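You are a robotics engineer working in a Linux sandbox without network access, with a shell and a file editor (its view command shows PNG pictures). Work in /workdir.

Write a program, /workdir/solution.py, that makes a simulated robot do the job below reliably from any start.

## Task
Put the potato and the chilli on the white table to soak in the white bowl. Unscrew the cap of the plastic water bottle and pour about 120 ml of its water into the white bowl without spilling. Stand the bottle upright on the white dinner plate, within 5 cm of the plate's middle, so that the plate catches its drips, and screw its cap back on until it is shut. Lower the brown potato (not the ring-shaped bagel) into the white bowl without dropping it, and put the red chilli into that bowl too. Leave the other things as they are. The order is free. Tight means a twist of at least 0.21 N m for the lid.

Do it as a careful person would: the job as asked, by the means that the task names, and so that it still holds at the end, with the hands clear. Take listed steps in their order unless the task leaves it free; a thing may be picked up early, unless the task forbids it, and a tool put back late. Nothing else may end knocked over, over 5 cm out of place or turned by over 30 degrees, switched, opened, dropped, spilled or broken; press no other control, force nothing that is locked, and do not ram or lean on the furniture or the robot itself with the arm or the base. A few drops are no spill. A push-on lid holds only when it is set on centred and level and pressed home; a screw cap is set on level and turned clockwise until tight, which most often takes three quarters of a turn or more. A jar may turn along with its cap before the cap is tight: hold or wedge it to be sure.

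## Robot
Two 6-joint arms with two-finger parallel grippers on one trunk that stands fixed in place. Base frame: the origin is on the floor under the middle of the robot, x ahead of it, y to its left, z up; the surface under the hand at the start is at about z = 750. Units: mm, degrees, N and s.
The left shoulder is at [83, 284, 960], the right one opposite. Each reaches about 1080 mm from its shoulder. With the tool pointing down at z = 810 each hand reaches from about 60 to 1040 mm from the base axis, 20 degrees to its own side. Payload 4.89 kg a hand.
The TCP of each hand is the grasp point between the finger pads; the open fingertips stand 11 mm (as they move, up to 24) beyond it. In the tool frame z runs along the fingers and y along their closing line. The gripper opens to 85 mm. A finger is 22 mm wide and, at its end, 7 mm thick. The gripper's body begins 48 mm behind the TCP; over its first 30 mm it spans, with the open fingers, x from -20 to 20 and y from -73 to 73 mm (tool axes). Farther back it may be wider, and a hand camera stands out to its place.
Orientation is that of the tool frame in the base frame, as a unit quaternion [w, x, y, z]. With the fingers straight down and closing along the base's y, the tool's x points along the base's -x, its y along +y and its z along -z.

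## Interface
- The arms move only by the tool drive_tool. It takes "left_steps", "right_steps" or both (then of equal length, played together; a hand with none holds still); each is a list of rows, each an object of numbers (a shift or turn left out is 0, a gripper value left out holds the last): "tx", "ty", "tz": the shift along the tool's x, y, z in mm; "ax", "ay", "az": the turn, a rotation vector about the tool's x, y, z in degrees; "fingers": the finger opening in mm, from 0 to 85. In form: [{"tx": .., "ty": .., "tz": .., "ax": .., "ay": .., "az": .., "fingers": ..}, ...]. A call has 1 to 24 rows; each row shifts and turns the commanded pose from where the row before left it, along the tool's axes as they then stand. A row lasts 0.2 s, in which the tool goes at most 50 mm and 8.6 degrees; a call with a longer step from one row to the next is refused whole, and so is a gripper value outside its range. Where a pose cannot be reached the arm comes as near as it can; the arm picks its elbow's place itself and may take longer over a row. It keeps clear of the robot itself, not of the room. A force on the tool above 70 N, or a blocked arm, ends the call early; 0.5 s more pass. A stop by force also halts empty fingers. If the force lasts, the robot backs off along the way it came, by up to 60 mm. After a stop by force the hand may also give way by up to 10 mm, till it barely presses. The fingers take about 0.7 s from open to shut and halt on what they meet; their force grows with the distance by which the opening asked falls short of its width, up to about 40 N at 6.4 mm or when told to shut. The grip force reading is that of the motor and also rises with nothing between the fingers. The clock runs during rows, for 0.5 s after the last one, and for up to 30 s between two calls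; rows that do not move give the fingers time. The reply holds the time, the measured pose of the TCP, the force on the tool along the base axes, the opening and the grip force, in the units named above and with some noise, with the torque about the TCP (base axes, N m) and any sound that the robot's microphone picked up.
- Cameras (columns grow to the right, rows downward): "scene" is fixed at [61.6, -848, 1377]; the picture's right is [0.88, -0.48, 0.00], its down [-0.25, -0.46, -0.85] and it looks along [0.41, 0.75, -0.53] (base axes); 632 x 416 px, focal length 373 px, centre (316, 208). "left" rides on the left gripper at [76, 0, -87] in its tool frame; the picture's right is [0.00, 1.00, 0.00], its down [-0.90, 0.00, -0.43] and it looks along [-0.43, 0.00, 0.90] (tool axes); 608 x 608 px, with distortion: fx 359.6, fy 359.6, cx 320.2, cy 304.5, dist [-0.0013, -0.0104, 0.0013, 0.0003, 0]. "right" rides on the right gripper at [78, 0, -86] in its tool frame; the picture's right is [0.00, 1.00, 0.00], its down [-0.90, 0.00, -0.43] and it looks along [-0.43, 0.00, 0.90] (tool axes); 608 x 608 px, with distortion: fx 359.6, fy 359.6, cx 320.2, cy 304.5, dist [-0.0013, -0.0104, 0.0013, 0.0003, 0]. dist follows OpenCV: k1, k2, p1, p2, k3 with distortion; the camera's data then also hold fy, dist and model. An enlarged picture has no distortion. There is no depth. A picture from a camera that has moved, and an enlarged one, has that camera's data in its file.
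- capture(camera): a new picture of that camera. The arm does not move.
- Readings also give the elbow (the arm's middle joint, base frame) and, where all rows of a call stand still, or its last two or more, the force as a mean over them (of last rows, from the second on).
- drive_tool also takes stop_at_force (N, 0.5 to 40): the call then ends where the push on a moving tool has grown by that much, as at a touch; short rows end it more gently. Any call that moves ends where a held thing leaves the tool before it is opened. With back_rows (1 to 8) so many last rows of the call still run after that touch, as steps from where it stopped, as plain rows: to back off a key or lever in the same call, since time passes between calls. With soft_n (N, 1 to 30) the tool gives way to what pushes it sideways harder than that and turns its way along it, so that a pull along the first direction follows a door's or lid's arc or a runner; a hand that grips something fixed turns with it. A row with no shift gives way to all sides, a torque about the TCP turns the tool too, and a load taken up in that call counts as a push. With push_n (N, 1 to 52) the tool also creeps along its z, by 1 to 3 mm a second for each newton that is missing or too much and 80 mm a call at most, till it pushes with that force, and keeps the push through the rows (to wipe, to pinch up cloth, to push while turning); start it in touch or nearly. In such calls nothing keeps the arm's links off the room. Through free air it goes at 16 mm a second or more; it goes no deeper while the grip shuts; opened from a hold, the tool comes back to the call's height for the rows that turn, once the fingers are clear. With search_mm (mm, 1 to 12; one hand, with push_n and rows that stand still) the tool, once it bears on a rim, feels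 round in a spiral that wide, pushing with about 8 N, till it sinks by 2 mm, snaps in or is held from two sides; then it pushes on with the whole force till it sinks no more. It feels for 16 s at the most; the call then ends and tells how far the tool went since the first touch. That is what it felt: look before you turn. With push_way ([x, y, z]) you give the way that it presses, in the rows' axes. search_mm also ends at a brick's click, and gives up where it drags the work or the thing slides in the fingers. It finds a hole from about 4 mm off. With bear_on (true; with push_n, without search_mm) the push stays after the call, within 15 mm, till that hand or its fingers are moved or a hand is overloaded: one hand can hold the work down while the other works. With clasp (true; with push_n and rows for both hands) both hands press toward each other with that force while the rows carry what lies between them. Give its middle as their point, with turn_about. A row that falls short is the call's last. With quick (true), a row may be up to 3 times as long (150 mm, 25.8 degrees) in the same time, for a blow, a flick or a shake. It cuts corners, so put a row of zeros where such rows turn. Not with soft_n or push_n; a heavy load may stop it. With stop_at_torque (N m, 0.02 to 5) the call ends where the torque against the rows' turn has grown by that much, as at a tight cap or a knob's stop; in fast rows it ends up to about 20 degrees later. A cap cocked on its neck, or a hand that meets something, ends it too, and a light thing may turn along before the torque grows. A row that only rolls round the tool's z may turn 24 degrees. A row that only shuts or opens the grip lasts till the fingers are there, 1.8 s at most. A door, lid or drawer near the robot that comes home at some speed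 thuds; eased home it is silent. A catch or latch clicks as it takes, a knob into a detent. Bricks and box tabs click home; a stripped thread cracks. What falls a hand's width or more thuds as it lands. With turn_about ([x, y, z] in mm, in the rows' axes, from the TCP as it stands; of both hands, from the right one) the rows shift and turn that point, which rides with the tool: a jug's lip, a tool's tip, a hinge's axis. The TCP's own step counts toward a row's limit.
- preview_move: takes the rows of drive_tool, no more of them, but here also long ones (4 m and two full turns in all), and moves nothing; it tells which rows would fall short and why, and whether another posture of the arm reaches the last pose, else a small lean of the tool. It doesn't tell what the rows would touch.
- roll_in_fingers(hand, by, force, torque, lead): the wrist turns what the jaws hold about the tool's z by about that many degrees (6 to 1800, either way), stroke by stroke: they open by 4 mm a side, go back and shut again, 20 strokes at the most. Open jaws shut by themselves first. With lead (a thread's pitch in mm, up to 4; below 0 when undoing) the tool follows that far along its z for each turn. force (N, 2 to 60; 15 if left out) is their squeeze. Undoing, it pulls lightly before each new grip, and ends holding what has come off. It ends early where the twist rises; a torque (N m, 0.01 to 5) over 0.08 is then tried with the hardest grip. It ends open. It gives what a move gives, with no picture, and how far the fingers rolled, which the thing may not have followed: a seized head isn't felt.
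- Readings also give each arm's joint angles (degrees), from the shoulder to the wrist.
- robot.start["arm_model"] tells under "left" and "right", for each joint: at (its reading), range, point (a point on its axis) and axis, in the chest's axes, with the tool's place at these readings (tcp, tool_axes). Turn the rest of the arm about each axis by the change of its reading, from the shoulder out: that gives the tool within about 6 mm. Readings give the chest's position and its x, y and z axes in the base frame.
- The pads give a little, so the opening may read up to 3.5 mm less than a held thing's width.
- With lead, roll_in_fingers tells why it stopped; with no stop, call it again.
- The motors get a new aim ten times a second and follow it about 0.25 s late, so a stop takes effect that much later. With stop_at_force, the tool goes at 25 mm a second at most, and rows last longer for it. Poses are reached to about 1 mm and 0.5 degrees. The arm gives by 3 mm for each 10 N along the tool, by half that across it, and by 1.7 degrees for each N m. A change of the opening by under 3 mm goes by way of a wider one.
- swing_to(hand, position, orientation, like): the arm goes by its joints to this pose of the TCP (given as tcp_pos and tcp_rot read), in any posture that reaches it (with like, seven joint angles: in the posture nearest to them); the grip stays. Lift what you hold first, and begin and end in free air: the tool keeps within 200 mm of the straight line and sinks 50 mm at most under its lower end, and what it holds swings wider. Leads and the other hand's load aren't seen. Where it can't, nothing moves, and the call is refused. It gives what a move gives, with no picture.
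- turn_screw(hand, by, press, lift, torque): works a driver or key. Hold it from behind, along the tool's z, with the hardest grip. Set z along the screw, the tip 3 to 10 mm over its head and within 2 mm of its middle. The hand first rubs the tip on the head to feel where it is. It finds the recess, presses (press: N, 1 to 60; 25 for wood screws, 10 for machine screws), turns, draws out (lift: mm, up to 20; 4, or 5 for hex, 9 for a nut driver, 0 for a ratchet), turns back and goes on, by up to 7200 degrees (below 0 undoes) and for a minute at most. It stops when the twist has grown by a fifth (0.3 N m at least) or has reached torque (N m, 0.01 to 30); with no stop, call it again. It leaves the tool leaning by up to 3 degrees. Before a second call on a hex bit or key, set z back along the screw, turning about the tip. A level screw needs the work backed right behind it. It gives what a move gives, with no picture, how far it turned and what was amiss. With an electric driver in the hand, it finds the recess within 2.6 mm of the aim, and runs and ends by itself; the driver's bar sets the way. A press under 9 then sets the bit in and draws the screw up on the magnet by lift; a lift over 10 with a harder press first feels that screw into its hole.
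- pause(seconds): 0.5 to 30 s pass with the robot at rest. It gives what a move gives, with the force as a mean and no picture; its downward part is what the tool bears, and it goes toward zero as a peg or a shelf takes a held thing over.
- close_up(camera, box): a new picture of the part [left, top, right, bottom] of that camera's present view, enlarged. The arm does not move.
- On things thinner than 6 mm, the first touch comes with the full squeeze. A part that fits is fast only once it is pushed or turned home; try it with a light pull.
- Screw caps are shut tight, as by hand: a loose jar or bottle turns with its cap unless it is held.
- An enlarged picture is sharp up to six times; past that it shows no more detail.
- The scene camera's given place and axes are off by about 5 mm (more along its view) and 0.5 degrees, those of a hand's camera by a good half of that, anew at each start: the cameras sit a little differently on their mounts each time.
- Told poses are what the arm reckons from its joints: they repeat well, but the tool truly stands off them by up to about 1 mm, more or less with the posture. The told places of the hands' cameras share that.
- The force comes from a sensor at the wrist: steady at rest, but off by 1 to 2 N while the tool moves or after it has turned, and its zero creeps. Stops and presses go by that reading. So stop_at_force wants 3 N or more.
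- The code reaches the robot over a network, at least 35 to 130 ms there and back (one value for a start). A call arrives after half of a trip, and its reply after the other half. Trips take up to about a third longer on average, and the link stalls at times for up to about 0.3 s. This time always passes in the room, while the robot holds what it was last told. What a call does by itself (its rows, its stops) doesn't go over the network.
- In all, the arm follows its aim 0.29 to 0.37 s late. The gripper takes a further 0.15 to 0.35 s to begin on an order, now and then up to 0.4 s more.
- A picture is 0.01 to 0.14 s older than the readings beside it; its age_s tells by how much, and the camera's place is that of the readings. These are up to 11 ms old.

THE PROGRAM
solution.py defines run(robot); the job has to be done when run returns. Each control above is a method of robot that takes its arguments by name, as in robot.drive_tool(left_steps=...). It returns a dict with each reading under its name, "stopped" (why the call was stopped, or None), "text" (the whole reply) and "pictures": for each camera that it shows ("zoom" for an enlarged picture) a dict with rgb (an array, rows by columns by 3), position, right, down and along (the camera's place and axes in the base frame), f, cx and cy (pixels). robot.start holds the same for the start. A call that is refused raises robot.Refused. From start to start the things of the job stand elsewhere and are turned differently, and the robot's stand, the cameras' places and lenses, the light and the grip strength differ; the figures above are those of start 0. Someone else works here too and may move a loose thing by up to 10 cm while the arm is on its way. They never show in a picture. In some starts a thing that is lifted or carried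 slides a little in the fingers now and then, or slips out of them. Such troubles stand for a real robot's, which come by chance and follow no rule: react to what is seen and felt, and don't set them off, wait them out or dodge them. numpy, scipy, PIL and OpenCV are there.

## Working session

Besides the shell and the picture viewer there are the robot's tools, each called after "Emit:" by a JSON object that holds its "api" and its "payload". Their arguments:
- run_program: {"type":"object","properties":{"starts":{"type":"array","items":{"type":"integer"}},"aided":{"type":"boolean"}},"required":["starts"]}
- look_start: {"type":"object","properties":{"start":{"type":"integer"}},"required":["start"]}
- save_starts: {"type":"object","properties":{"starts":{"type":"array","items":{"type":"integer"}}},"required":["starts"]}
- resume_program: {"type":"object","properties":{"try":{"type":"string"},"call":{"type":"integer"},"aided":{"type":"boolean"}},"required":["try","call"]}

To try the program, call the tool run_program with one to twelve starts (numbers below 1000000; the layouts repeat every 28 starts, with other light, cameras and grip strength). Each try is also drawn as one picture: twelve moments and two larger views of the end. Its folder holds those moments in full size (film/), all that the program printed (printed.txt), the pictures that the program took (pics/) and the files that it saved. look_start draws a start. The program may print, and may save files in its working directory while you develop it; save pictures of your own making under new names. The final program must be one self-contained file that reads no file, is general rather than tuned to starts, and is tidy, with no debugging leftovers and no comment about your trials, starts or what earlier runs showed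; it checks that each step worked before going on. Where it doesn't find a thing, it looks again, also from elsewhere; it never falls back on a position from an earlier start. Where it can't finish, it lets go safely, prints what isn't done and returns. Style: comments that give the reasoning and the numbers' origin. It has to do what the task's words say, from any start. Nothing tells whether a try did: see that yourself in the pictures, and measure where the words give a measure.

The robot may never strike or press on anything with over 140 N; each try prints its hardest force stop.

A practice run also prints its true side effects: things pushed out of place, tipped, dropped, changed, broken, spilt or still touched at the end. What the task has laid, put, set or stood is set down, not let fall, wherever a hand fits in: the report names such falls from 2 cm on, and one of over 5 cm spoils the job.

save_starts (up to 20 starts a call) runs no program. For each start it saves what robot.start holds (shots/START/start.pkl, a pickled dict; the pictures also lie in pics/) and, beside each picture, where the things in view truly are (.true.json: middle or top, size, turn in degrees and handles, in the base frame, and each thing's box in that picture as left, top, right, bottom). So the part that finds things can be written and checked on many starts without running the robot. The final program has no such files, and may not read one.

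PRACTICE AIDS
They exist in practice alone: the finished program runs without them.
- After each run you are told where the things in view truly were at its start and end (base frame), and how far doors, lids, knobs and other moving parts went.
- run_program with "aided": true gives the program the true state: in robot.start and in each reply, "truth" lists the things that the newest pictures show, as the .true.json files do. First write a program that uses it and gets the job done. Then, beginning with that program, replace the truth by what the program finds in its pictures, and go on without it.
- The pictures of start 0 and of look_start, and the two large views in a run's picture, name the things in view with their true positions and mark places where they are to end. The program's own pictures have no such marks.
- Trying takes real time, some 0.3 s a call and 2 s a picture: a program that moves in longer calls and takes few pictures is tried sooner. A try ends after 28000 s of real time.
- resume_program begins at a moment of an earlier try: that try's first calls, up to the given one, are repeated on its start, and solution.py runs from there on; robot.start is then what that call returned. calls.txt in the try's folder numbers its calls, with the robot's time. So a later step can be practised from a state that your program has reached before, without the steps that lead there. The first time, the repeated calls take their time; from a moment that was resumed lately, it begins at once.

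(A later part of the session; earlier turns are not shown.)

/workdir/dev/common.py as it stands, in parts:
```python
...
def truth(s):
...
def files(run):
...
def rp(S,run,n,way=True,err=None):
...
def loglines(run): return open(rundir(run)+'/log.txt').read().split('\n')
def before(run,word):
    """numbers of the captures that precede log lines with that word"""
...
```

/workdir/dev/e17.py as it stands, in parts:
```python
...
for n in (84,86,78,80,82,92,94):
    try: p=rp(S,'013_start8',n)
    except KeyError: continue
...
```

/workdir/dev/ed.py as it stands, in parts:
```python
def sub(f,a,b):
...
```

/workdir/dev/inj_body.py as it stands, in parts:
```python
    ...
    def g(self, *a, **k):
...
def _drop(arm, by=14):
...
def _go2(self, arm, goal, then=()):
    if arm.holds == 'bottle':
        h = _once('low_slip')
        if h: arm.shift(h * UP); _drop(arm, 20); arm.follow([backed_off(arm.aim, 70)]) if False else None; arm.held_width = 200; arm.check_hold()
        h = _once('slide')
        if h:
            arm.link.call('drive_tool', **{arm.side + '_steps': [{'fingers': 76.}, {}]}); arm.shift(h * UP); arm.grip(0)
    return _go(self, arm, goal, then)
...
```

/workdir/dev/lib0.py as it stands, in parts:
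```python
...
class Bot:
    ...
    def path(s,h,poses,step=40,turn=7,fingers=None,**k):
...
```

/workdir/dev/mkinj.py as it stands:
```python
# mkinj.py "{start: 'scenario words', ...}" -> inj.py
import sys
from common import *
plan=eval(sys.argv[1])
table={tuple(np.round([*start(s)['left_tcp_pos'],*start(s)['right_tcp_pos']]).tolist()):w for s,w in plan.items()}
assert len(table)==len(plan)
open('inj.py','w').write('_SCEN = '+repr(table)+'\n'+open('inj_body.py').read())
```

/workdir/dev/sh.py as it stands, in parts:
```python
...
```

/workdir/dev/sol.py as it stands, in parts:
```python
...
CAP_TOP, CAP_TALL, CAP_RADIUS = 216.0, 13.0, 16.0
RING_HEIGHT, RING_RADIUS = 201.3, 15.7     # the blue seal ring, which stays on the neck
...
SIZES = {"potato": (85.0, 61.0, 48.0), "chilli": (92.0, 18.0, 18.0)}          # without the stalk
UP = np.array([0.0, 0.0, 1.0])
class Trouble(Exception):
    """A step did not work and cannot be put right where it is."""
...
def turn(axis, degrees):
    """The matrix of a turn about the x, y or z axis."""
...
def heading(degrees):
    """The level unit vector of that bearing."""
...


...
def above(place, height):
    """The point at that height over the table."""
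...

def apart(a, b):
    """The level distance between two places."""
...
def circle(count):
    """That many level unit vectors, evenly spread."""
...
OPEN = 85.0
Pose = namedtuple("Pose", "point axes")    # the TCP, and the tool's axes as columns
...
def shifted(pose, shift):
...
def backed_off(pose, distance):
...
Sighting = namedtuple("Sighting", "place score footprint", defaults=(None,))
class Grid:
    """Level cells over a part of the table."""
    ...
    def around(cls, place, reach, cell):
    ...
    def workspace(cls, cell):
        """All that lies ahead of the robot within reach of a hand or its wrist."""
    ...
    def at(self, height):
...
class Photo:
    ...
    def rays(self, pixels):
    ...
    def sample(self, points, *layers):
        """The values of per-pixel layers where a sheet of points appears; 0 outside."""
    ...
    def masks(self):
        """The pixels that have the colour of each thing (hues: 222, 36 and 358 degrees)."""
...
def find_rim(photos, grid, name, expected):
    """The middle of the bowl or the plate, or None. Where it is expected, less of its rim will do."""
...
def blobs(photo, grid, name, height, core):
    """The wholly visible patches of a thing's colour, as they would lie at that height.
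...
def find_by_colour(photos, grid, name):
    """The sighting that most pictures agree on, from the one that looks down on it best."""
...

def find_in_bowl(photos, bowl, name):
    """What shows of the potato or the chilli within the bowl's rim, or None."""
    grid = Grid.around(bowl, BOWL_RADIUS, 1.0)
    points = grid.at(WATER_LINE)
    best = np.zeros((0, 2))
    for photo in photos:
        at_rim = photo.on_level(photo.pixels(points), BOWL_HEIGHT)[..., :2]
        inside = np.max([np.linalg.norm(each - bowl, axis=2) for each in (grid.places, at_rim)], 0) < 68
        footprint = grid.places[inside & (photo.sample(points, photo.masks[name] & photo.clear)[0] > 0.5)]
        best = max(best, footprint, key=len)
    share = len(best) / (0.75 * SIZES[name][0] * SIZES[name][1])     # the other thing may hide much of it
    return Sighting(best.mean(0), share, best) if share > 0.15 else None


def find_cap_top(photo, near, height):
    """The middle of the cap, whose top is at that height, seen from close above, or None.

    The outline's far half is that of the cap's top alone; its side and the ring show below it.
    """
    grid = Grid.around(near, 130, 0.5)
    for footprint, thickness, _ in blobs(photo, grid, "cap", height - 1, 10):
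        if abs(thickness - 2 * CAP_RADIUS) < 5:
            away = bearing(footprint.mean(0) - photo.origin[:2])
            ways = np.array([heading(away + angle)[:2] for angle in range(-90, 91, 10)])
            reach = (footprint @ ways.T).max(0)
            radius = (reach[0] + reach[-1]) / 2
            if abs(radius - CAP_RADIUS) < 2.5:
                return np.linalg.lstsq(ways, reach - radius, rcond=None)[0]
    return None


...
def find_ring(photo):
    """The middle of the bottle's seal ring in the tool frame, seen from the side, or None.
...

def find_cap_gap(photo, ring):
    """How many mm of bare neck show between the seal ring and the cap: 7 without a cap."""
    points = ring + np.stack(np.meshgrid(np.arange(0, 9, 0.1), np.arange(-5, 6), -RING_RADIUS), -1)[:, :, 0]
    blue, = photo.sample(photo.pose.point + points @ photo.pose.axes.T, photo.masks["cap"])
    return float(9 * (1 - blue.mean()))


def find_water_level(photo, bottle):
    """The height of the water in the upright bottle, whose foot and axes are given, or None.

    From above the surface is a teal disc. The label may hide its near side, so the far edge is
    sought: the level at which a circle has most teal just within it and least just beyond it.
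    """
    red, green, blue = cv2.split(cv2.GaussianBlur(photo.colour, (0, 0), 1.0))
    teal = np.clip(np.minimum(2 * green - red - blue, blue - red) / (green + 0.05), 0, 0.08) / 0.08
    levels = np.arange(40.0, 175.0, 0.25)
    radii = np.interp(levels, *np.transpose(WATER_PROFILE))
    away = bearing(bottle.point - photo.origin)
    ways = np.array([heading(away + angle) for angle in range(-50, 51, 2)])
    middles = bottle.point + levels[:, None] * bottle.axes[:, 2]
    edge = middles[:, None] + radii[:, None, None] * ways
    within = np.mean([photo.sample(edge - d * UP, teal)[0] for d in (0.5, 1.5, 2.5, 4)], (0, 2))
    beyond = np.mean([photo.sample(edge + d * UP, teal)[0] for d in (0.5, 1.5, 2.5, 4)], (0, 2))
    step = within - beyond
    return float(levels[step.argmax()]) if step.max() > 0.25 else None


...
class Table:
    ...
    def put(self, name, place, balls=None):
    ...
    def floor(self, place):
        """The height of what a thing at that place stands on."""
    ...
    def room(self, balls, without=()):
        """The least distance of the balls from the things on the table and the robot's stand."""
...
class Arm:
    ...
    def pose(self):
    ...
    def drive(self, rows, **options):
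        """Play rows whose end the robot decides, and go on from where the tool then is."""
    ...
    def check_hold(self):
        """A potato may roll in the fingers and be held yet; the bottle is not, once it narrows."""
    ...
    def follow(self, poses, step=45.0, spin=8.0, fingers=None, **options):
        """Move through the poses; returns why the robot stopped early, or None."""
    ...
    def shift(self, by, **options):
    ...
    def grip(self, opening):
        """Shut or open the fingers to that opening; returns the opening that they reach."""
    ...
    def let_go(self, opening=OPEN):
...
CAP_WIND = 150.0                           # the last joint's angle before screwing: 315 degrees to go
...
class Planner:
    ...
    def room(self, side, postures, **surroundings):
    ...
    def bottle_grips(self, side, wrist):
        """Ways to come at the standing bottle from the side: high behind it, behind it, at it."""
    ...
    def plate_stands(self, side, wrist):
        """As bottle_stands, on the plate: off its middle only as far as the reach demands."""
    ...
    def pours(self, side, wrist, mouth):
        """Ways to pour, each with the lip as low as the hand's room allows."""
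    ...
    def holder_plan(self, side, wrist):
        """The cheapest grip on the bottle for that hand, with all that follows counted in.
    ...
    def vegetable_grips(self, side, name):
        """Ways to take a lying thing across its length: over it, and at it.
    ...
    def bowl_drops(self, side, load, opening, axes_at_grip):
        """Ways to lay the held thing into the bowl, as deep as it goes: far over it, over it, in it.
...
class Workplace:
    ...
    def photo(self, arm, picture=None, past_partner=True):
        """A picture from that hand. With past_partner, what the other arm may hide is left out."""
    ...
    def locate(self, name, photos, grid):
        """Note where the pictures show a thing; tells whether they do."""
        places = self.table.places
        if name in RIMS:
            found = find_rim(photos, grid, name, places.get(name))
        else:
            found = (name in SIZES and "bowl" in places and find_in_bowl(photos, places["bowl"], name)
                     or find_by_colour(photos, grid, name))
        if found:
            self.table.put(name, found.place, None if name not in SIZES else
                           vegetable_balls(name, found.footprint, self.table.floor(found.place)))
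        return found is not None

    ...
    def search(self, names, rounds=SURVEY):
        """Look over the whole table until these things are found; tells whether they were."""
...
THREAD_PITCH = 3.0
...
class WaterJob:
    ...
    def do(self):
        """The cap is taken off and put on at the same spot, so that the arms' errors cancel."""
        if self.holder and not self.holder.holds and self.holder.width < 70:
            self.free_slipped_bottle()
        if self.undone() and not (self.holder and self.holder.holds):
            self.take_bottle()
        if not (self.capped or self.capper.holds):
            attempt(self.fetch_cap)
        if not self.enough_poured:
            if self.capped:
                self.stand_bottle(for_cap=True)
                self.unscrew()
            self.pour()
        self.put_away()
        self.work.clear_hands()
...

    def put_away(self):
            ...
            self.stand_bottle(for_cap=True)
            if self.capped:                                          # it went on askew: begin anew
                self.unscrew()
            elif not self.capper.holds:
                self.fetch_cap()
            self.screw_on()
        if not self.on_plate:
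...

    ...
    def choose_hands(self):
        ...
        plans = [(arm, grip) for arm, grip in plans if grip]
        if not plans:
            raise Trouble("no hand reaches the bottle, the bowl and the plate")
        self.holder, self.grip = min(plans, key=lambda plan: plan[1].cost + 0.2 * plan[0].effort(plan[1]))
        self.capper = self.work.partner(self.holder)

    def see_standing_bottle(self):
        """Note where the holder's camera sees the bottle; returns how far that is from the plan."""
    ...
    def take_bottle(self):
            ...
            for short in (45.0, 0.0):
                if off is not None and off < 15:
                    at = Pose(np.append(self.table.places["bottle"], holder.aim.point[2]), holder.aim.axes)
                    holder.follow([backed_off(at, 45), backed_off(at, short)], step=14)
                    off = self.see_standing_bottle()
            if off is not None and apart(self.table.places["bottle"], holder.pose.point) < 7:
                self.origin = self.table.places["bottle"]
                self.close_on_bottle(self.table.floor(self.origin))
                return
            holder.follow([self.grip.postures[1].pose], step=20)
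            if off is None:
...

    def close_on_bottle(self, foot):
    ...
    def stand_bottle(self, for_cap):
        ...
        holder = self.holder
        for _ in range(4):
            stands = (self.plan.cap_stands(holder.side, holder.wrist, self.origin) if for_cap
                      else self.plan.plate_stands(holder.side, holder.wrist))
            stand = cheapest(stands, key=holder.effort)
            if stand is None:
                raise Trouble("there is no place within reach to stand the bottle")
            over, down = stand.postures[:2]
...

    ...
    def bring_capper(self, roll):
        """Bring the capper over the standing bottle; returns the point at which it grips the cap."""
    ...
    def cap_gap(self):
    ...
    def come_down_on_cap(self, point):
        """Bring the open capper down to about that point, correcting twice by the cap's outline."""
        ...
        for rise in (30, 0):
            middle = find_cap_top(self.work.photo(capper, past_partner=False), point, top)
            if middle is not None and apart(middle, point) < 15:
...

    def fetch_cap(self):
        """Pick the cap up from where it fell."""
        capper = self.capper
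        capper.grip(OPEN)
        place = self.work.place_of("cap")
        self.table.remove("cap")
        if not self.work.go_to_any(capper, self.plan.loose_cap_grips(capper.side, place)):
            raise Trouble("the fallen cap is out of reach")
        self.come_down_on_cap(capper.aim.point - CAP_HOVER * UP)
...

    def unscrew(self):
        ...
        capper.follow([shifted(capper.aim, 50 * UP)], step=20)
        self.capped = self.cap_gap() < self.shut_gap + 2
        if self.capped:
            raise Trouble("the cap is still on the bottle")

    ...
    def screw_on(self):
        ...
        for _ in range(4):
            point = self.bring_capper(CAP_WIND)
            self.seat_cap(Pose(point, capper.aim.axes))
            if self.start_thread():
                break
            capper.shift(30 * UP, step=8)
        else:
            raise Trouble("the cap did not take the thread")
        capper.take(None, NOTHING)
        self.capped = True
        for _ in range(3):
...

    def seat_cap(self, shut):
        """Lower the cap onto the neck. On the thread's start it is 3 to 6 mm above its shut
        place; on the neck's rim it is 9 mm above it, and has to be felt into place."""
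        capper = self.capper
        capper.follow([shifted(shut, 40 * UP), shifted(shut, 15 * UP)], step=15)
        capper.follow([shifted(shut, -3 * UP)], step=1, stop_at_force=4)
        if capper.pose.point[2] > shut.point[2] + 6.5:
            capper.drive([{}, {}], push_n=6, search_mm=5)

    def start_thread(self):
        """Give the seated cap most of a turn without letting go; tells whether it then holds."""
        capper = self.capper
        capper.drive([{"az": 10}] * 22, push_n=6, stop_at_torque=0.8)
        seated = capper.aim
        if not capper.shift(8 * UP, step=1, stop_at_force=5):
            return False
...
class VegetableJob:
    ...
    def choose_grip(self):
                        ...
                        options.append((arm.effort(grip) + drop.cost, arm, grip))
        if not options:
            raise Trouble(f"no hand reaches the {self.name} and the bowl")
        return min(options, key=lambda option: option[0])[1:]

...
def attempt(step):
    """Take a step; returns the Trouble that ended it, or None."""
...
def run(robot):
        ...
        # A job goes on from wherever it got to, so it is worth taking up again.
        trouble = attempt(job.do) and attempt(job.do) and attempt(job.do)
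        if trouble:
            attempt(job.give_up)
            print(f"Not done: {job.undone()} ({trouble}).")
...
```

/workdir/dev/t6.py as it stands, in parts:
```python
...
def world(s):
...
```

View /workdir/view/s.png

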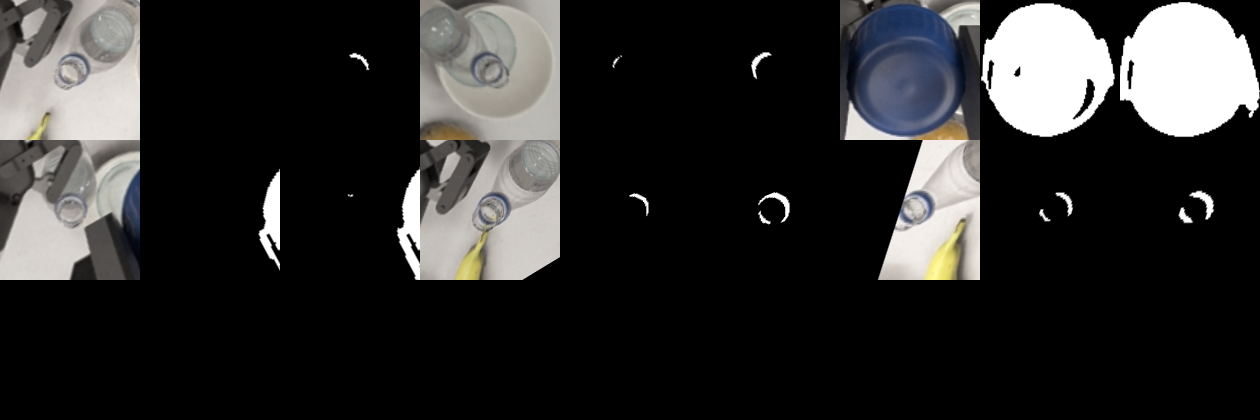

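```bash
cd /workdir/dev && cat mock.py; cat ed.py; nproc
```

```text
"""kinematic stand-in for the robot: tests planning logic on all layouts"""
from common import *
import sol as S,time,sys,traceback
from t6 import world
from scipy.spatial.transform import Rotation
class Fake:
    class Refused(Exception): pass
    def __init__(s,n):
        s.start=start(n); s.t=0; s.P={}; s.J={}; s.W={'left':85,'right':85}; s.next={}; s.swings=0; s.mingap=1e9; s.T=world(n); s.warn=[]
        for h in S.SIDES:
            q=s.start[h+'_tcp_rot']; s.P[h]=S.Pose(np.array(s.start[h+'_tcp_pos']),Rotation.from_quat([*q[1:],q[0]]).as_matrix()); s.J[h]=S.solve_joints(h,s.P[h],1)
    def rep(s,stopped=None):
        o={'stopped':stopped,'text':'','clock':s.t}
        for h in S.SIDES:
            q=Rotation.from_matrix(s.P[h].axes).as_quat(); o[h+'_tcp_pos']=s.P[h].point; o[h+'_tcp_rot']=[q[3],*q[:3]]; o[h+'_joint angles']=np.insert(s.J[h],2,0); o[h+'_grip_width']=s.W[h]; o[h+'_ft_force']=[0,0,0]
        return o
    def drive_tool(s,left_steps=None,right_steps=None,**k):
        h='left' if left_steps else 'right'; rows=left_steps or right_steps; assert len(rows)<=24
        for i,r in enumerate(rows):
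            d=np.array([r.get(a,0) for a in('tx','ty','tz')]); v=np.array([r.get(a,0) for a in('ax','ay','az')],float); p=s.P[h]
            assert np.linalg.norm(d)<=50 and np.linalg.norm(v)<=(8.6 if d.any() or v[:2].any() else 24),(d,v)
            s.P[h]=S.Pose(p.point+p.axes@d,p.axes@Rotation.from_rotvec(v,degrees=True).as_matrix())
            j=S.solve_joints(h,s.P[h],S.wrist_of(s.J[h])); assert j is not None,('unreachable',h,s.J[h])
            assert abs(j-s.J[h]).max()<35,('jump',j,s.J[h]); s.J[h]=j; s.t+=.2
            s.mingap=min(s.mingap,S.gap(*[S.Planner.body(x,s.J[x],s.W[x])[0] for x in S.SIDES]))
            if r.get('fingers',0)>s.W[h]==s.width: s.low=s.P[h].point[2]
            if 'fingers' in r: s.W[h]=r['fingers'] if r['fingers']>s.width else s.width
            if 'stop_at_force' in k and i>=len(rows)*0.7 and sys._getframe(4).f_code.co_name not in('pick','grasp') and sys._getframe(3).f_code.co_name not in('pick','grasp'): return s.rep('force')
        s.t+=.5; return s.rep()
    def swing_to(s,hand,position,orientation,like):
        q=orientation; s.P[hand]=S.Pose(np.array(position),Rotation.from_quat([*q[1:],q[0]]).as_matrix()); s.J[hand]=np.delete(like,2); s.t+=4; s.swings+=1
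        if s.W[hand]<70 and s.width==63: s.warn.append('swing with load')
        return s.rep()
    def pause(s,seconds): s.t+=seconds; return s.rep()
    def roll_in_fingers(s,hand,by,**k):
        s.W[hand]=31 if by<0 else 47; s.t+=20; return s.rep('it has come off its thread and is still held' if by<0 else 'the twist at the wrist rose to the torque asked for')
def go(n):
    R=Fake(n); T=R.T; R.width=63; w=S.Workplace(R); st={'lv':[124.2,85]}
    class Ph: pass
    def photo(arm,**k): p=Ph(); p.arm=arm; return p
    def locate(name,photos,grid):
        if name in S.SIZES and name not in w.table.places: w.table.put(name,T.places["bowl"],T.balls[name]+[*(T.places["bowl"]-T.places[name]),20,0]); return True
        w.table.put(name,T.places[name],T.balls.get(name)); return True
    w.photo=photo; w.locate=locate
    S.find_ring=lambda p: S.RING_IN_HAND if p.arm.holds else (S.above(T.places['bottle'],201)-p.arm.pose.point)@p.arm.pose.axes
    S.find_cap_gap=lambda p,r: 7 if any(a.holds=="cap" for a in w.arms) else 1.5; S.find_cap_top=lambda p,near,foot: near[:2]
    S.find_water_level=lambda p,b: st['lv'][0]
    tip=S.WaterJob.tip
    class WJ(S.WaterJob):
        def release_bottle(s): T.places['bottle']=s.holder.pose.point[:2]; super().release_bottle()
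        def tip(s,*a): r=tip(s,*a); st['lv']=[85]; return r
    w.survey_round(S.SURVEY[0]); w.table.cells=T.cells; w.table.set_clutter(T.clutter)
    for k in T.places: locate(k,0,0) if k not in S.SIZES else w.table.put(k,T.places[k],T.balls[k])
    t0=time.time(); o=f'{n:2d}'
    try:
        j=WJ(w); j.do(); o+=f' {j.holder.side} t={R.t:.0f} cpu {time.time()-t0:.0f}'; T.places['bottle']=w.table.places['bottle']
        for name,wd in (('potato',60),('chilli',18)):
            R.width=wd; R.low=1e9; S.VegetableJob(w,name).do(); o+=f' | z {R.low:.0f} t={R.t:.0f} cpu {time.time()-t0:.0f}'
    except Exception as e: o+=' FAIL '+repr(e)+' '+'>'.join(f.name for f in traceback.extract_tb(e.__traceback__))
    print(o,'swings',R.swings,f'gap {R.mingap:.0f}',set(R.warn) or '',flush=True)
for n in eval(sys.argv[1]): go(n)
def sub(f,a,b):
    import glob
    f=glob.glob(f'/workdir/dev/src/{f}_*.py')[0]; s=open(f).read()
    assert s.count(a)==1,(f,s.count(a),a)
    open(f,'w').write(s.replace(a,b))
2
```

```bash
cd /workdir/dev && cat t6.py | head -30; cat > e18.py <<'EOF'
from common import *
import sol as S,sys,copy,time
from t6 import world
rng=np.random.default_rng(int(sys.argv[2]))
RAD=dict(bottle=33,bowl=75,plate=135)
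cnt={}
for n in eval(sys.argv[1]):
    T0=world(n)
    for name in ('bottle','bottle','bowl','plate','potato','chilli'):
        for _ in range(200):
            T=copy.deepcopy(T0); d=S.heading(rng.uniform(0,360))[:2]*rng.uniform(60,100); p=T.places[name]+d
            if name in RAD: b=np.array([(*S.above(p,h)+(RAD[name]-10)*w,10) for w in S.circle(24) for h in ((15,) if name=='plate' else (15,50))]+[(*S.above(p,15),30)])
            else: b=T.balls[name]+(*d,0,0)
            on=S.cKDTree(T.cells).query(b[:,:2])[0].max()<6 and (np.linalg.norm(T.cells-p,axis=1)<48).sum()>105
            if on and T.room(b,(name,))>15: break
        else: continue
        T.put(name,p,b if name not in RAD else None); P=S.Planner(T)
        w=any(P.holder_plan(s,x) for s in S.SIDES for x in (-1,1))
        v={k:any(any(P.bowl_drops(s,np.column_stack([(T.balls[k][:,:3]-g.postures[-1].pose.point)@g.postures[-1].pose.axes,T.balls[k][:,3]]),S.SIZES[k][1]+8,g.postures[-1].pose.axes)) for s in S.SIDES for g in P.vegetable_grips(s,k)) for k in S.SIZES}
        c=cnt.setdefault(name,[0,0]); c[1]+=1
        if not (w and all(v.values())):
            c[0]+=1; why=''
            if not w:
                for s in S.SIDES:
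                    for x in (-1,1): why+=f" {s[0]}{x}:g{len(list(P.bottle_grips(s,x)))} s{len(list(P.plate_stands(s,x)))} p{len(list(P.pours(s,x,np.array([98.,0,0]))))}"
            print(n,name,d.round(),p.round(),'water' if not w else '',[k for k in v if not v[k]],why,flush=True)
print(cnt)
EOF
(timeout 570 python e18.py "range(0,28,2)" 1 > m0.txt &  timeout 570 python e18.py "range(1,28,2)" 2 > m1.txt; wait); cat m0.txt m1.txt
```

```text
from common import *
import sol as S,time,sys
# clutter in the table's frame (layout 14), moved with the plug
def world(s):
    T=truth(s); t=S.Table()
    plug={0:(646,388),1:(496,338),4:(696,288),17:(796,338),22:(746,388),24:(746,388)}.get(s) or T['wide usb plug']['centre'][:2]
    sg=-1 if s==9 else 1
    M=lambda x,y:np.array(plug)+sg*(np.array([x,y])-[746,388])
    C=[]
    for (x,y),r,h in (((910,143),55,60),((880,-60),18,35),((915,-70),18,35),((950,-60),18,35),((990,-30),18,35),((1019,-192),88,85),((900,-490),42,85),((990,-420),38,60),((1110,-400),45,110),((800,-520),20,35),((780,-580),14,25),((770,-690),55,30),((900,800),110,85),((1060,800),110,240)):
        C.append(S.revolved(((0,h),(r,h),(r,0)),8)+S.above(M(x,y),0))
    t.set_clutter(np.concatenate(C))
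    g=S.Grid.workspace(8.0).places.reshape(-1,2); a,b=np.sort([M(430,-800),M(1210,1200)],0); t.cells=g[((g>a)&(g<b)).all(1)]
    for n,m in (('bowl','cereal bowl'),('plate','dinner plate'),('bottle','lid')): t.put(n,T[m]['centre'])
    u,v=np.meshgrid(np.arange(-50,50),np.arange(-35,35)); 
    for n,mask in (('potato',(u/42.5)**2+(v/30.5)**2<1),('chilli',(abs(u)<45)&(abs(v-u*u/130+8)<8))):
        f=np.c_[u[mask],v[mask]]@S.turn('z',T[n]['yaw'])[:2,:2].T+T[n]['centre'][:2]
        t.put(n,f.mean(0),S.vegetable_balls(n,f))
    return t
if __name__=='__main__':
  for s in range(int(sys.argv[1]),28,2):
    t=world(s); P=S.Planner(t); t0=time.time(); o=f'{s:2d}'
    for side in S.SIDES:
        c=P.holder_plan(side)
        if c:
            st=S.cheapest(P.cap_stands(side,t.places['bottle'])); po=S.cheapest(P.pours(side,np.array([98,0,0.])))
            o+=f" | {side[0]} {c.cost:3.0f} grip {S.bearing(c.postures[0].pose.axes[:,2]):4.0f} q6 {c.postures[3].joints[4]:4.0f} st {S.apart(st.postures[0].pose.point,t.places['plate']):3.0f} {st.cost:2.0f} h {po.detail.height:.0f}"
        else: o+=f' | {side[0]} none {len(list(P.bottle_grips(side)))} {len(list(P.plate_stands(side)))}'
    t1=time.time()
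    for n in ('chilli','potato'):
0 bowl [20. 67.] [473. 102.] water []  l-1:g0 s18 p10 l1:g11 s0 p20 r-1:g5 s0 p12 r1:g0 s56 p6
{'bottle': [0, 28], 'bowl': [1, 14], 'plate': [0, 14], 'potato': [0, 14], 'chilli': [0, 14]}
17 potato [ 54. -44.] [1097.  167.]  ['potato'] 
{'bottle': [0, 28], 'bowl': [0, 14], 'plate': [0, 14], 'potato': [1, 14], 'chilli': [0, 14]}
```

```bash
cd /workdir/dev && cat > e19.py <<'EOF'
from common import *
import sol as S
from sol import *
def scores(photo, grid):
    red, green, blue = cv2.split(photo.colour)
    tint, clear = photo.sample(grid.at(RING_HEIGHT), np.clip(10 * (blue - np.maximum(red, green)) / (blue + 0.1), 0, 1), photo.clear)
    tint[clear < 0.99] = 0
    span = np.arange(-int(30 / grid.cell), int(30 / grid.cell) + 1) * grid.cell
    out = np.hypot(span[:, None], span)
    ring, beside = abs(out - 14.5) < 2, (out < 7) | (abs(out - 24) < 3)
    return fftconvolve(tint, ring / ring.sum() - 2 * beside / beside.sum(), "same")
g=Grid.workspace(2.0)
def rep(run,n,b):
    p=rp(S,run,n); s=scores(p,g); near=np.linalg.norm(g.places-b,axis=2)<25
    a=np.unravel_index(np.where(near,s,-9).argmax(),s.shape); f=np.unravel_index(np.where(near,-9,s).argmax(),s.shape)
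    return s[a],g.places[a]-b,s[f],g.places[f]
for n in sorted(files('013_start8')[0]):
    if 76<n<125: r=rep('013_start8',n,(539,33)); print(n,f'{r[0]:.2f}',r[1],f'{r[2]:.2f}',r[3])
for d in sorted(glob.glob('/workdir/runs/012*')):
    run=os.path.basename(d); b=truth(int(run[9:])%28)['lid']['centre'][:2]
    print(run,[f'{rep(run,n,b)[2]:.2f}' for n in sorted(files(run)[0])[:4]])
EOF
python e19.py
```

```text
78 0.00 [13.  9.] 0.17 [468.  60.]
80 0.26 [-1.  1.] 0.23 [494.  94.]
82 0.68 [-1.  3.] 0.20 [472. 102.]
84 0.49 [-1.  3.] 0.17 [572. 234.]
86 0.55 [-1. -3.] 0.19 [484. -44.]
88 0.00 [-21.  -7.] 0.17 [952. 234.]
90 0.00 [-21.  13.] 0.17 [570. -44.]
92 0.61 [-1.  7.] 0.28 [460. 152.]
94 0.00 [-21.  11.] 0.39 [ 460. -102.]
96 0.00 [-13.  -7.] 0.23 [924. 502.]
98 0.00 [ 17. -13.] 0.07 [ 630. -358.]
100 0.00 [-19.  13.] 0.23 [1072.   64.]
103 0.00 [ -5. -13.] 0.02 [ 892. -388.]
105 0.46 [-1.  1.] 0.17 [682.  48.]
108 0.56 [ 1. -3.] 0.07 [ 506. -284.]
110 0.00 [ 7. 17.] 0.14 [382. 118.]
112 0.11 [-3. -3.] 0.17 [458. -20.]
114 0.00 [-3. 21.] 0.31 [506. 148.]
116 0.00 [  5. -21.] 0.24 [ 570. -658.]
118 0.00 [-15. -19.] 0.07 [294. 410.]
120 0.00 [13.  9.] 0.14 [488.  40.]
122 0.27 [-1. -1.] 0.19 [494.  92.]
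124 0.65 [-1.  3.] 0.20 [ 304. -230.]
012_start200 ['0.28', '0.09', '0.04', '0.13']
012_start203 ['0.17', '0.06', '0.05', '0.10']
012_start206 ['0.09', '0.14', '0.07', '0.15']
012_start209 ['0.06', '0.05', '0.04', '0.10']
012_start212 ['0.09', '0.09', '0.06', '0.09']
012_start215 ['0.08', '0.05', '0.10', '0.16']
012_start218 ['0.04', '0.17', '0.04', '0.13']
012_start221 ['0.10', '0.03', '0.05', '0.18']
012_start226 ['0.07', '0.07', '0.08', '0.29']
012_start229 ['0.05', '0.02', '0.02', '0.02']
012_start232 ['0.14', '0.07', '0.04', '0.02']
012_start235 ['0.09', '0.20', '0.04', '0.16']
```

```bash
cd /workdir/dev && cat > p1.py <<'EOF'
from ed import sub
sub(3,'''def find_in_bowl(photos''','''def find_open_bottle(photos, grid):
    """The bottle without its cap, or None: from above, its seal ring is a faint blue circle."""
    span = np.arange(-int(30 / grid.cell), int(30 / grid.cell) + 1) * grid.cell
    out = np.hypot(span[:, None], span)
    ring, beside = abs(out - 14.5) < 2, (out < 7) | (abs(out - 24) < 3)
    best = Sighting(None, 0.42)                                      # the label's print stays below
    for photo in photos:
        red, green, blue = cv2.split(photo.colour)
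        tint = np.clip(10 * (blue - np.maximum(red, green)) / (blue + 0.1), 0, 1) * photo.clear
        score = fftconvolve(photo.sample(grid.at(RING_HEIGHT), tint)[0],
                            ring / ring.sum() - 2 * beside / beside.sum(), "same")
        if score.max() > best.score:
            best = Sighting(grid.places.reshape(-1, 2)[score.argmax()], score.max())
    return None if best.place is None else best


def find_in_bowl(photos''')
sub(3,'''    """How many mm of bare neck show between the seal ring and the cap: 7 without a cap."""
    points = ring + np.stack(np.meshgrid(np.arange(0, 9, 0.1), np.arange(-5, 6), -RING_RADIUS), -1)[:, :, 0]
    blue, = photo.sample(photo.pose.point + points @ photo.pose.axes.T, photo.masks["cap"])
    return float(9 * (1 - blue.mean()))
''','''    """How many mm of bare neck show between the seal ring and the cap; infinite without a cap."""
    front = np.stack(np.meshgrid(np.arange(0, 15, 0.1), np.arange(-5, 6), -RING_RADIUS), -1)[:, :, 0]
    blue, = photo.sample(photo.pose.point + (ring + front) @ photo.pose.axes.T, photo.masks["cap"])
    bare = float(15 * (1 - blue.mean()))
    return bare if bare < 12 else np.inf                             # the ring's upper half is 2 mm
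''')
sub(7,'''            found = find_rim(photos, grid, name, places.get(name))
        else:
''','''            found = find_rim(photos, grid, name, places.get(name))
        elif name == "bottle":
            found = find_by_colour(photos, grid, name) or find_open_bottle(photos, grid)
        else:
''')
sub(8,'''            if self.capped:                                          # it went on askew: begin anew
                self.unscrew()
            elif not self.capper.holds:
                self.fetch_cap()
''','''            if not (self.capped or self.capper.holds):
                self.fetch_cap()
            if self.capped:                                          # it is loose or askew: begin anew
                self.unscrew()
''')
sub(8,'''        if not plans:
            raise''','''        if not plans:
            self.work.search(["plate", "bowl", "bottle"])            # for the next attempt
            raise''')
sub(8,'''        """Pick the cap up from where it fell."""
        capper = self.capper
        capper.grip(OPEN)
''','''        """Pick the cap up from where it fell, unless that was back onto the neck."""
        capper = self.capper
        capper.grip(OPEN)
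        capper.shift(40 * UP)
        self.capped = np.isfinite(self.cap_gap())
        if self.capped:
            return
''')
sub(8,'''        capper = self.capper
        if self.shut_gap is None:
            self.shut_gap = self.cap_gap()
        told = self.bring_capper(0)
        self.come_down_on_cap(told)
''','''        capper, cap_gap = self.capper, self.cap_gap()
        if self.shut_gap is None:
            self.shut_gap = cap_gap = min(cap_gap, 3.0)              # a shut cap leaves about 2 mm
        if not np.isfinite(cap_gap):
            self.capped = False
            raise Trouble("the loose cap has fallen off the neck")
        told = self.bring_capper(0)
        self.come_down_on_cap(told + (cap_gap - self.shut_gap) * UP)
''')
sub(8,'''        self.capped = self.cap_gap() < self.shut_gap + 2
        if self.capped:
''','''        self.capped = self.cap_gap() < self.shut_gap + 7
        if self.capped:
            capper.let_go()
''')
sub(8,'''            point = self.bring_capper(CAP_WIND)
            self.seat_cap(Pose(point, capper.aim.axes))
            if self.start_thread():
                break
            capper.shift(30 * UP, step=8)
        else:
            raise Trouble("the cap did not take the thread")
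        capper.take''','''            point = self.bring_capper(CAP_WIND)
            if self.seat_cap(Pose(point, capper.aim.axes)):
                break
            capper.shift(30 * UP, step=8)
        else:
            raise Trouble("the cap does not go onto the neck")
        # The thread has to hold the cap before the fingers first open, so they begin with one long turn.
        capper.drive([{"az": 10}] * 22, push_n=6, stop_at_torque=0.8)
        capper.take''')
s=open('src/8_water.py').read(); a=s.index('    def seat_cap')
open('src/8_water.py','w').write(s[:a]+'''    def seat_cap(self, shut):
        """Lower the cap onto the neck; tells whether it got there.

        On the thread's start it is 3 to 6 mm above its shut place. On the neck's rim it is 9 mm
        above it, and has to be felt into place.
        """
        capper, seated = self.capper, shut.point[2] + 7
        capper.follow([shifted(shut, 40 * UP), shifted(shut, 15 * UP)], step=15)
        capper.follow([shifted(shut, -3 * UP)], step=1, stop_at_force=4)
        if capper.pose.point[2] > seated:
            capper.drive([{}, {}], push_n=6, search_mm=5)
        return capper.pose.point[2] <= seated


''')
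sub(9,'''        if not options:
            raise''','''        if not options:
            self.work.search(["bowl", self.name])                    # for the next attempt
            raise''')
sub(9,'''        trouble = attempt(job.do) and attempt(job.do) and attempt(job.do)
        if trouble:
''','''        for _ in range(4):
            trouble = attempt(job.do)
            if trouble is None:
                break
        else:
''')
EOF
python p1.py && ./build.sh && cat > e20.py <<'EOF'
from common import *
import sol as S,re
for d in sorted(glob.glob('/workdir/runs/01[012]*')):
    run=os.path.basename(d); o=[]
    for n in before(run,'= find_cap_gap'):
        p=rp(S,run,n); r=S.find_ring(p)
        front = np.stack(np.meshgrid(np.arange(0, 15, 0.1), np.arange(-5, 6), -S.RING_RADIUS), -1)[:, :, 0]
        b,=p.sample(p.pose.point+(r+front)@p.pose.axes.T,p.masks['cap']); o.append(f'{15*(1-b.mean()):.1f}')
    print(run[9:],*o,end=' | ')
EOF
python e20.py
```

```text
113 2.7 12.9 4.3 | 114 6.2 13.0 6.6 | 116 5.0 13.0 5.3 | 117 4.3 12.9 5.2 | 118 7.1 13.0 6.5 | 119 1.8 13.0 1.9 | 121 6.4 13.1 6.9 | 123 4.8 13.1 4.3 | 124 9.0 13.0 8.7 | 125 5.4 13.0 6.2 | 127 2.5 13.0 1.7 | 135 2.9 13.1 2.8 | 1000 2.3 13.1 1.9 | 123456 7.1 13.0 7.3 | 142 7.2 13.0 7.0 | 15008 4.3 13.0 4.6 | 2345 5.7 12.9 6.3 | 31415 1.8 13.1 1.8 | 424242 6.0 13.0 5.8 | 54321 1.6 12.9 1.6 | 700001 1.4 12.9 1.5 | 7777 7.4 12.9 7.0 | 987654 2.7 13.1 2.6 | 99999 5.8 13.2 5.4 | 200 4.0 13.0 4.9 | 203 2.7 13.0 2.5 | 206 5.8 13.1 6.5 | 209 2.4 13.0 2.8 | 212 1.8 13.1 1.8 | 215 5.4 13.0 6.1 | 218 6.7 13.0 7.1 | 221 1.8 13.0 1.7 | 226 8.3 13.0 8.3 | 229 7.8 13.0 7.3 | 232 8.3 13.0 8.0 | 235 3.9 13.1 3.7 | 
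```

```bash
cd /workdir/dev && python sh.py 400 3 "010_start124:find_cap_gap#0@170,0,470,200" "012_start226:find_cap_gap#0@170,0,470,200" "012_start212:find_cap_gap#0@170,0,470,200" "013_start6:find_water#0,1@170,0,470,200" "012_start226:find_cap_gap#1@170,0,470,200"
```

```text
6
```

View /workdir/view/s.png

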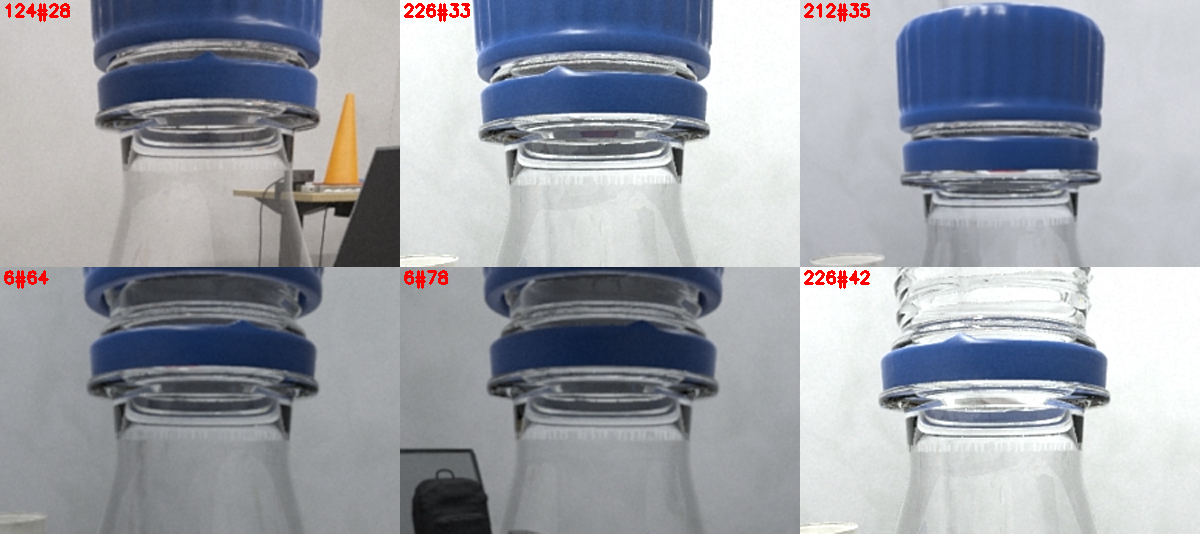

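```bash
cd /workdir/dev && cat > e21.py <<'EOF'
from common import *
import sol as S,re
R=[]
for d in sorted(glob.glob('/workdir/runs/0[01]*')):
    run=os.path.basename(d)
    if not os.path.exists(d+'/meta.pkl') or run<'009': continue
    F,m=files(run)
    for side in S.SIDES:
        ks=[k[0] for k in m['photos'] if k[1]==side and k[0]>10]
        if not ks: continue
        p=rp(S,run,ks[-1]); c=(p.origin-p.pose.point)@p.pose.axes; r=p.rays(np.array([p.centre[0],0.]))@p.pose.axes
        R.append((p.focal,p.centre[1],*c,np.degrees(np.arcsin(-p.axes[2]@p.pose.axes[:,0])),c[0]+r[0]/r[2]*(-15.7-c[2])))
R=np.array(R); print(len(R)); print(R.min(0)); print(R.mean(0)); print(R.max(0)); print(R.std(0)); print(np.sort(R[:,-1])[:15]); print(np.sort(R[:,0])[-15:],np.sort(R[:,1])[:15])
EOF
python e21.py
```

```text
120
[359.6 304.5  71.6  -5.2 -94.2  25.3  89.2]
[359.6 304.5  76.5   0.  -87.1  25.5  95.7]
[359.6 304.5  85.3   5.  -76.   25.7 104.3]
[0.  0.  2.1 1.9 3.1 0.1 2.5]
[89.2 90.6 91.  91.3 91.3 91.4 91.8 91.8 91.9 92.1 92.3 92.4 92.4 92.4 92.6]
[359.6 359.6 359.6 359.6 359.6 359.6 359.6 359.6 359.6 359.6 359.6 359.6 359.6 359.6 359.6] [304.5 304.5 304.5 304.5 304.5 304.5 304.5 304.5 304.5 304.5 304.5 304.5 304.5 304.5 304.5]
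```

```bash
cd /workdir/dev && cat > p2.py <<'EOF'
from ed import sub
s=open('src/3_vision.py').read(); a=s.index('def find_cap_gap'); b=s.index('def find_water_level')
open('src/3_vision.py','w').write(s[:a]+'''def find_cap_gap(photo, ring):
    """How many mm of bare neck show between the seal ring and the cap or the picture's edge."""
    front = np.stack(np.meshgrid(np.arange(0, 9, 0.1), np.arange(-5, 6), -RING_RADIUS), -1)[:, :, 0]
    bare, = photo.sample(photo.pose.point + (ring + front) @ photo.pose.axes.T, ~photo.masks["cap"])
    return float(9 * bare.mean())


'''+s[b:])
sub(3,'''    for footprint, thickness, _ in blobs(photo, grid, "cap", height - 1, 10):
        if abs(thickness - 2 * CAP_RADIUS) < 5:''','''    for footprint, thickness, holes in blobs(photo, grid, "cap", height - 1, 10):
        if abs(thickness - 2 * CAP_RADIUS) < 5 and holes < 0.4:      # the bare ring is mostly hole''')
sub(8,'''        capper.shift(40 * UP)
        self.capped = np.isfinite(self.cap_gap())
        if self.capped:
            return
''','''        if self.foot is not None:
            neck = self.bring_capper(0)
            photo = self.work.photo(capper, past_partner=False)
            self.capped = find_cap_top(photo, neck, self.foot + CAP_TOP + THREAD_PITCH) is not None
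            if self.capped:
                return
''')
sub(8,'''            self.shut_gap = cap_gap = min(cap_gap, 3.0)              # a shut cap leaves about 2 mm
        if not np.isfinite(cap_gap):
            self.capped = False
            raise Trouble("the loose cap has fallen off the neck")
''','''            self.shut_gap = cap_gap
''')
sub(8,'''        self.capped = self.cap_gap() < self.shut_gap + 7
        if self.capped:
            capper.let_go()
            raise Trouble("the cap is still on the bottle")
''','')
sub(8,'''                if off is not None and off < 15:
                    at = Pose(np.append(self.table.places["bottle"], holder.aim.point[2]), holder.aim.axes)
                    holder.follow([backed_off(at, 45), backed_off(at, short)], step=14)
                    off = self.see_standing_bottle()
            if off is not None and apart(self.table.places["bottle"], holder.pose.point) < 7:
                self.origin = self.table.places["bottle"]
                self.close_on_bottle(self.table.floor(self.origin))
                return
''','''                if off is None or off > 15:
                    break
                at = Pose(np.append(self.table.places["bottle"], holder.aim.point[2]), holder.aim.axes)
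                holder.follow([backed_off(at, 45), backed_off(at, short)], step=14)
                off = self.see_standing_bottle()
            else:
                self.origin = self.table.places["bottle"]
                if apart(self.origin, holder.pose.point) < 7:
                    self.close_on_bottle(self.table.floor(self.origin))
                    return
''')
EOF
python p2.py && sed -i '/^_st = /d; s/^WaterJob.start_thread = .*/_st = WaterJob.seat_cap\nWaterJob.seat_cap = lambda self, shut: _st(self, shut) and "nothread" not in _S["words"]/' inj_body.py && ./build.sh && cat > e22.py <<'EOF'
from common import *
import sol as S
o=[]
for d in sorted(glob.glob('/workdir/runs/01[012]*')):
    run=os.path.basename(d); L=[l.strip() for l in loglines(run)]
    pt=[np.array(l[l.index('[')+1:-1].split(),float) for l in L if l.startswith('= bring_capper')][0]
    for n in before(run,'= find_cap_top'):
        p=rp(S,run,n); B=[(t,h) for f,t,h in S.blobs(p,S.Grid.around(pt,130,.5),'cap',pt[2]-760-1,10) if abs(t-32)<5]
        o.append(round(B[0][1],2) if B else None)
print(o)
EOF
python e22.py; (python mock.py "range(0,28,6)" > m0.txt & python mock.py "range(3,28,6)"; wait; cat m0.txt)
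```

```text
[np.float64(0.0), np.float64(0.23), np.float64(0.0), np.float64(0.12), np.float64(0.0), np.float64(0.23), np.float64(0.0), np.float64(0.0), np.float64(0.0), np.float64(0.1), np.float64(0.0), np.float64(0.06), np.float64(0.0), np.float64(0.0), np.float64(0.0), np.float64(0.0), np.float64(0.0), np.float64(0.0), np.float64(0.0), np.float64(0.04), np.float64(0.0), np.float64(0.0), np.float64(0.0), np.float64(0.18), np.float64(0.0), np.float64(0.28), np.float64(0.0), np.float64(0.2), np.float64(0.0), np.float64(0.17), np.float64(0.0), np.float64(0.3), np.float64(0.0), np.float64(0.07), np.float64(0.0), np.float64(0.23), np.float64(0.0), np.float64(0.11), np.float64(0.0), np.float64(0.23), np.float64(0.0), np.float64(0.26), np.float64(0.0), np.float64(0.05), np.float64(0.0), np.float64(0.05), np.float64(0.0), np.float64(0.0), np.float64(0.0), np.float64(0.28), np.float64(0.0), np.float64(0.06), np.float64(0.0), np.float64(0.03), np.float64(0.0), np.float64(0.06), np.float64(0.0), np.float64(0.08), np.float64(0.0), np.float64(0.12), np.float64(0.0), np.float64(0.36), np.float64(0.0), np.float64(0.0), np.float64(0.0), np.float64(0.14), np.float64(0.0), np.float64(0.01), np.float64(0.0), np.float64(0.0), np.float64(0.0), np.float64(0.0)]
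 3 left t=150 cpu 13 | z 798 t=174 cpu 16 | z 843 t=198 cpu 22 swings 0 gap 46 
 9 left t=170 cpu 12 | z 798 t=195 cpu 14 | z 843 t=222 cpu 21 swings 2 gap 48 
15 right t=155 cpu 13 | z 798 t=181 cpu 16 | z 839 t=210 cpu 29 swings 0 gap 46 
21 right t=170 cpu 10 | z 798 t=195 cpu 16 | z 843 t=219 cpu 25 swings 2 gap 45 
27 left t=152 cpu 10 | z 799 t=178 cpu 16 | z 842 t=204 cpu 28 swings 2 gap 45 
 0 right t=160 cpu 10 | z 798 t=185 cpu 12 | z 845 t=211 cpu 23 swings 0 gap 48 
 6 left t=154 cpu 8 | z 798 t=179 cpu 9 | z 840 t=208 cpu 19 swings 2 gap 47 
12 right t=175 cpu 10 | z 798 t=200 cpu 13 | z 844 t=225 cpu 21 swings 2 gap 45 
18 left t=159 cpu 11 | z 798 t=185 cpu 16 | z 843 t=208 cpu 21 swings 2 gap 48 
24 left t=153 cpu 11 | z 798 t=178 cpu 16 | z 840 t=205 cpu 26 swings 2 gap 48 
```

```bash
cd /workdir/dev && sed -i 's/and holes < 0.4: /and holes < 0.5: /' src/3_vision.py && python - <<'EOF'
s=open('inj_body.py').read()
s=s.replace("if h: arm.shift(h * UP); _drop(arm, 20); arm.follow([backed_off(arm.aim, 70)]) if False else None; arm.held_width = 200; arm.check_hold()","if h: arm.shift(h * UP); _drop(arm, 20); arm.held_width = 200; arm.check_hold()")
open('inj_body.py','w').write(s)
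EOF
python mkinj.py "{
0:'noveg mv_bottle:(80,55) mv_bowl:(-70,60) mv_plate:(60,-75)',
14:'noveg mv_bottle:(-90,-35) mv_bowl:(90,-30) mv_plate:(-95,10)',
13:'noveg mv_bottle:(25,15) mv_bowl:(-30,-20) mv_plate:(30,90)',
6:'noveg slip_cap@2',
8:'noveg low_slip@4:1',
16:'noveg slide@2:26',
17:'noveg low_slip:70',
18:'noveg low_slip:115'}" && ./build.sh inj.py
```

```text
(no output)
```

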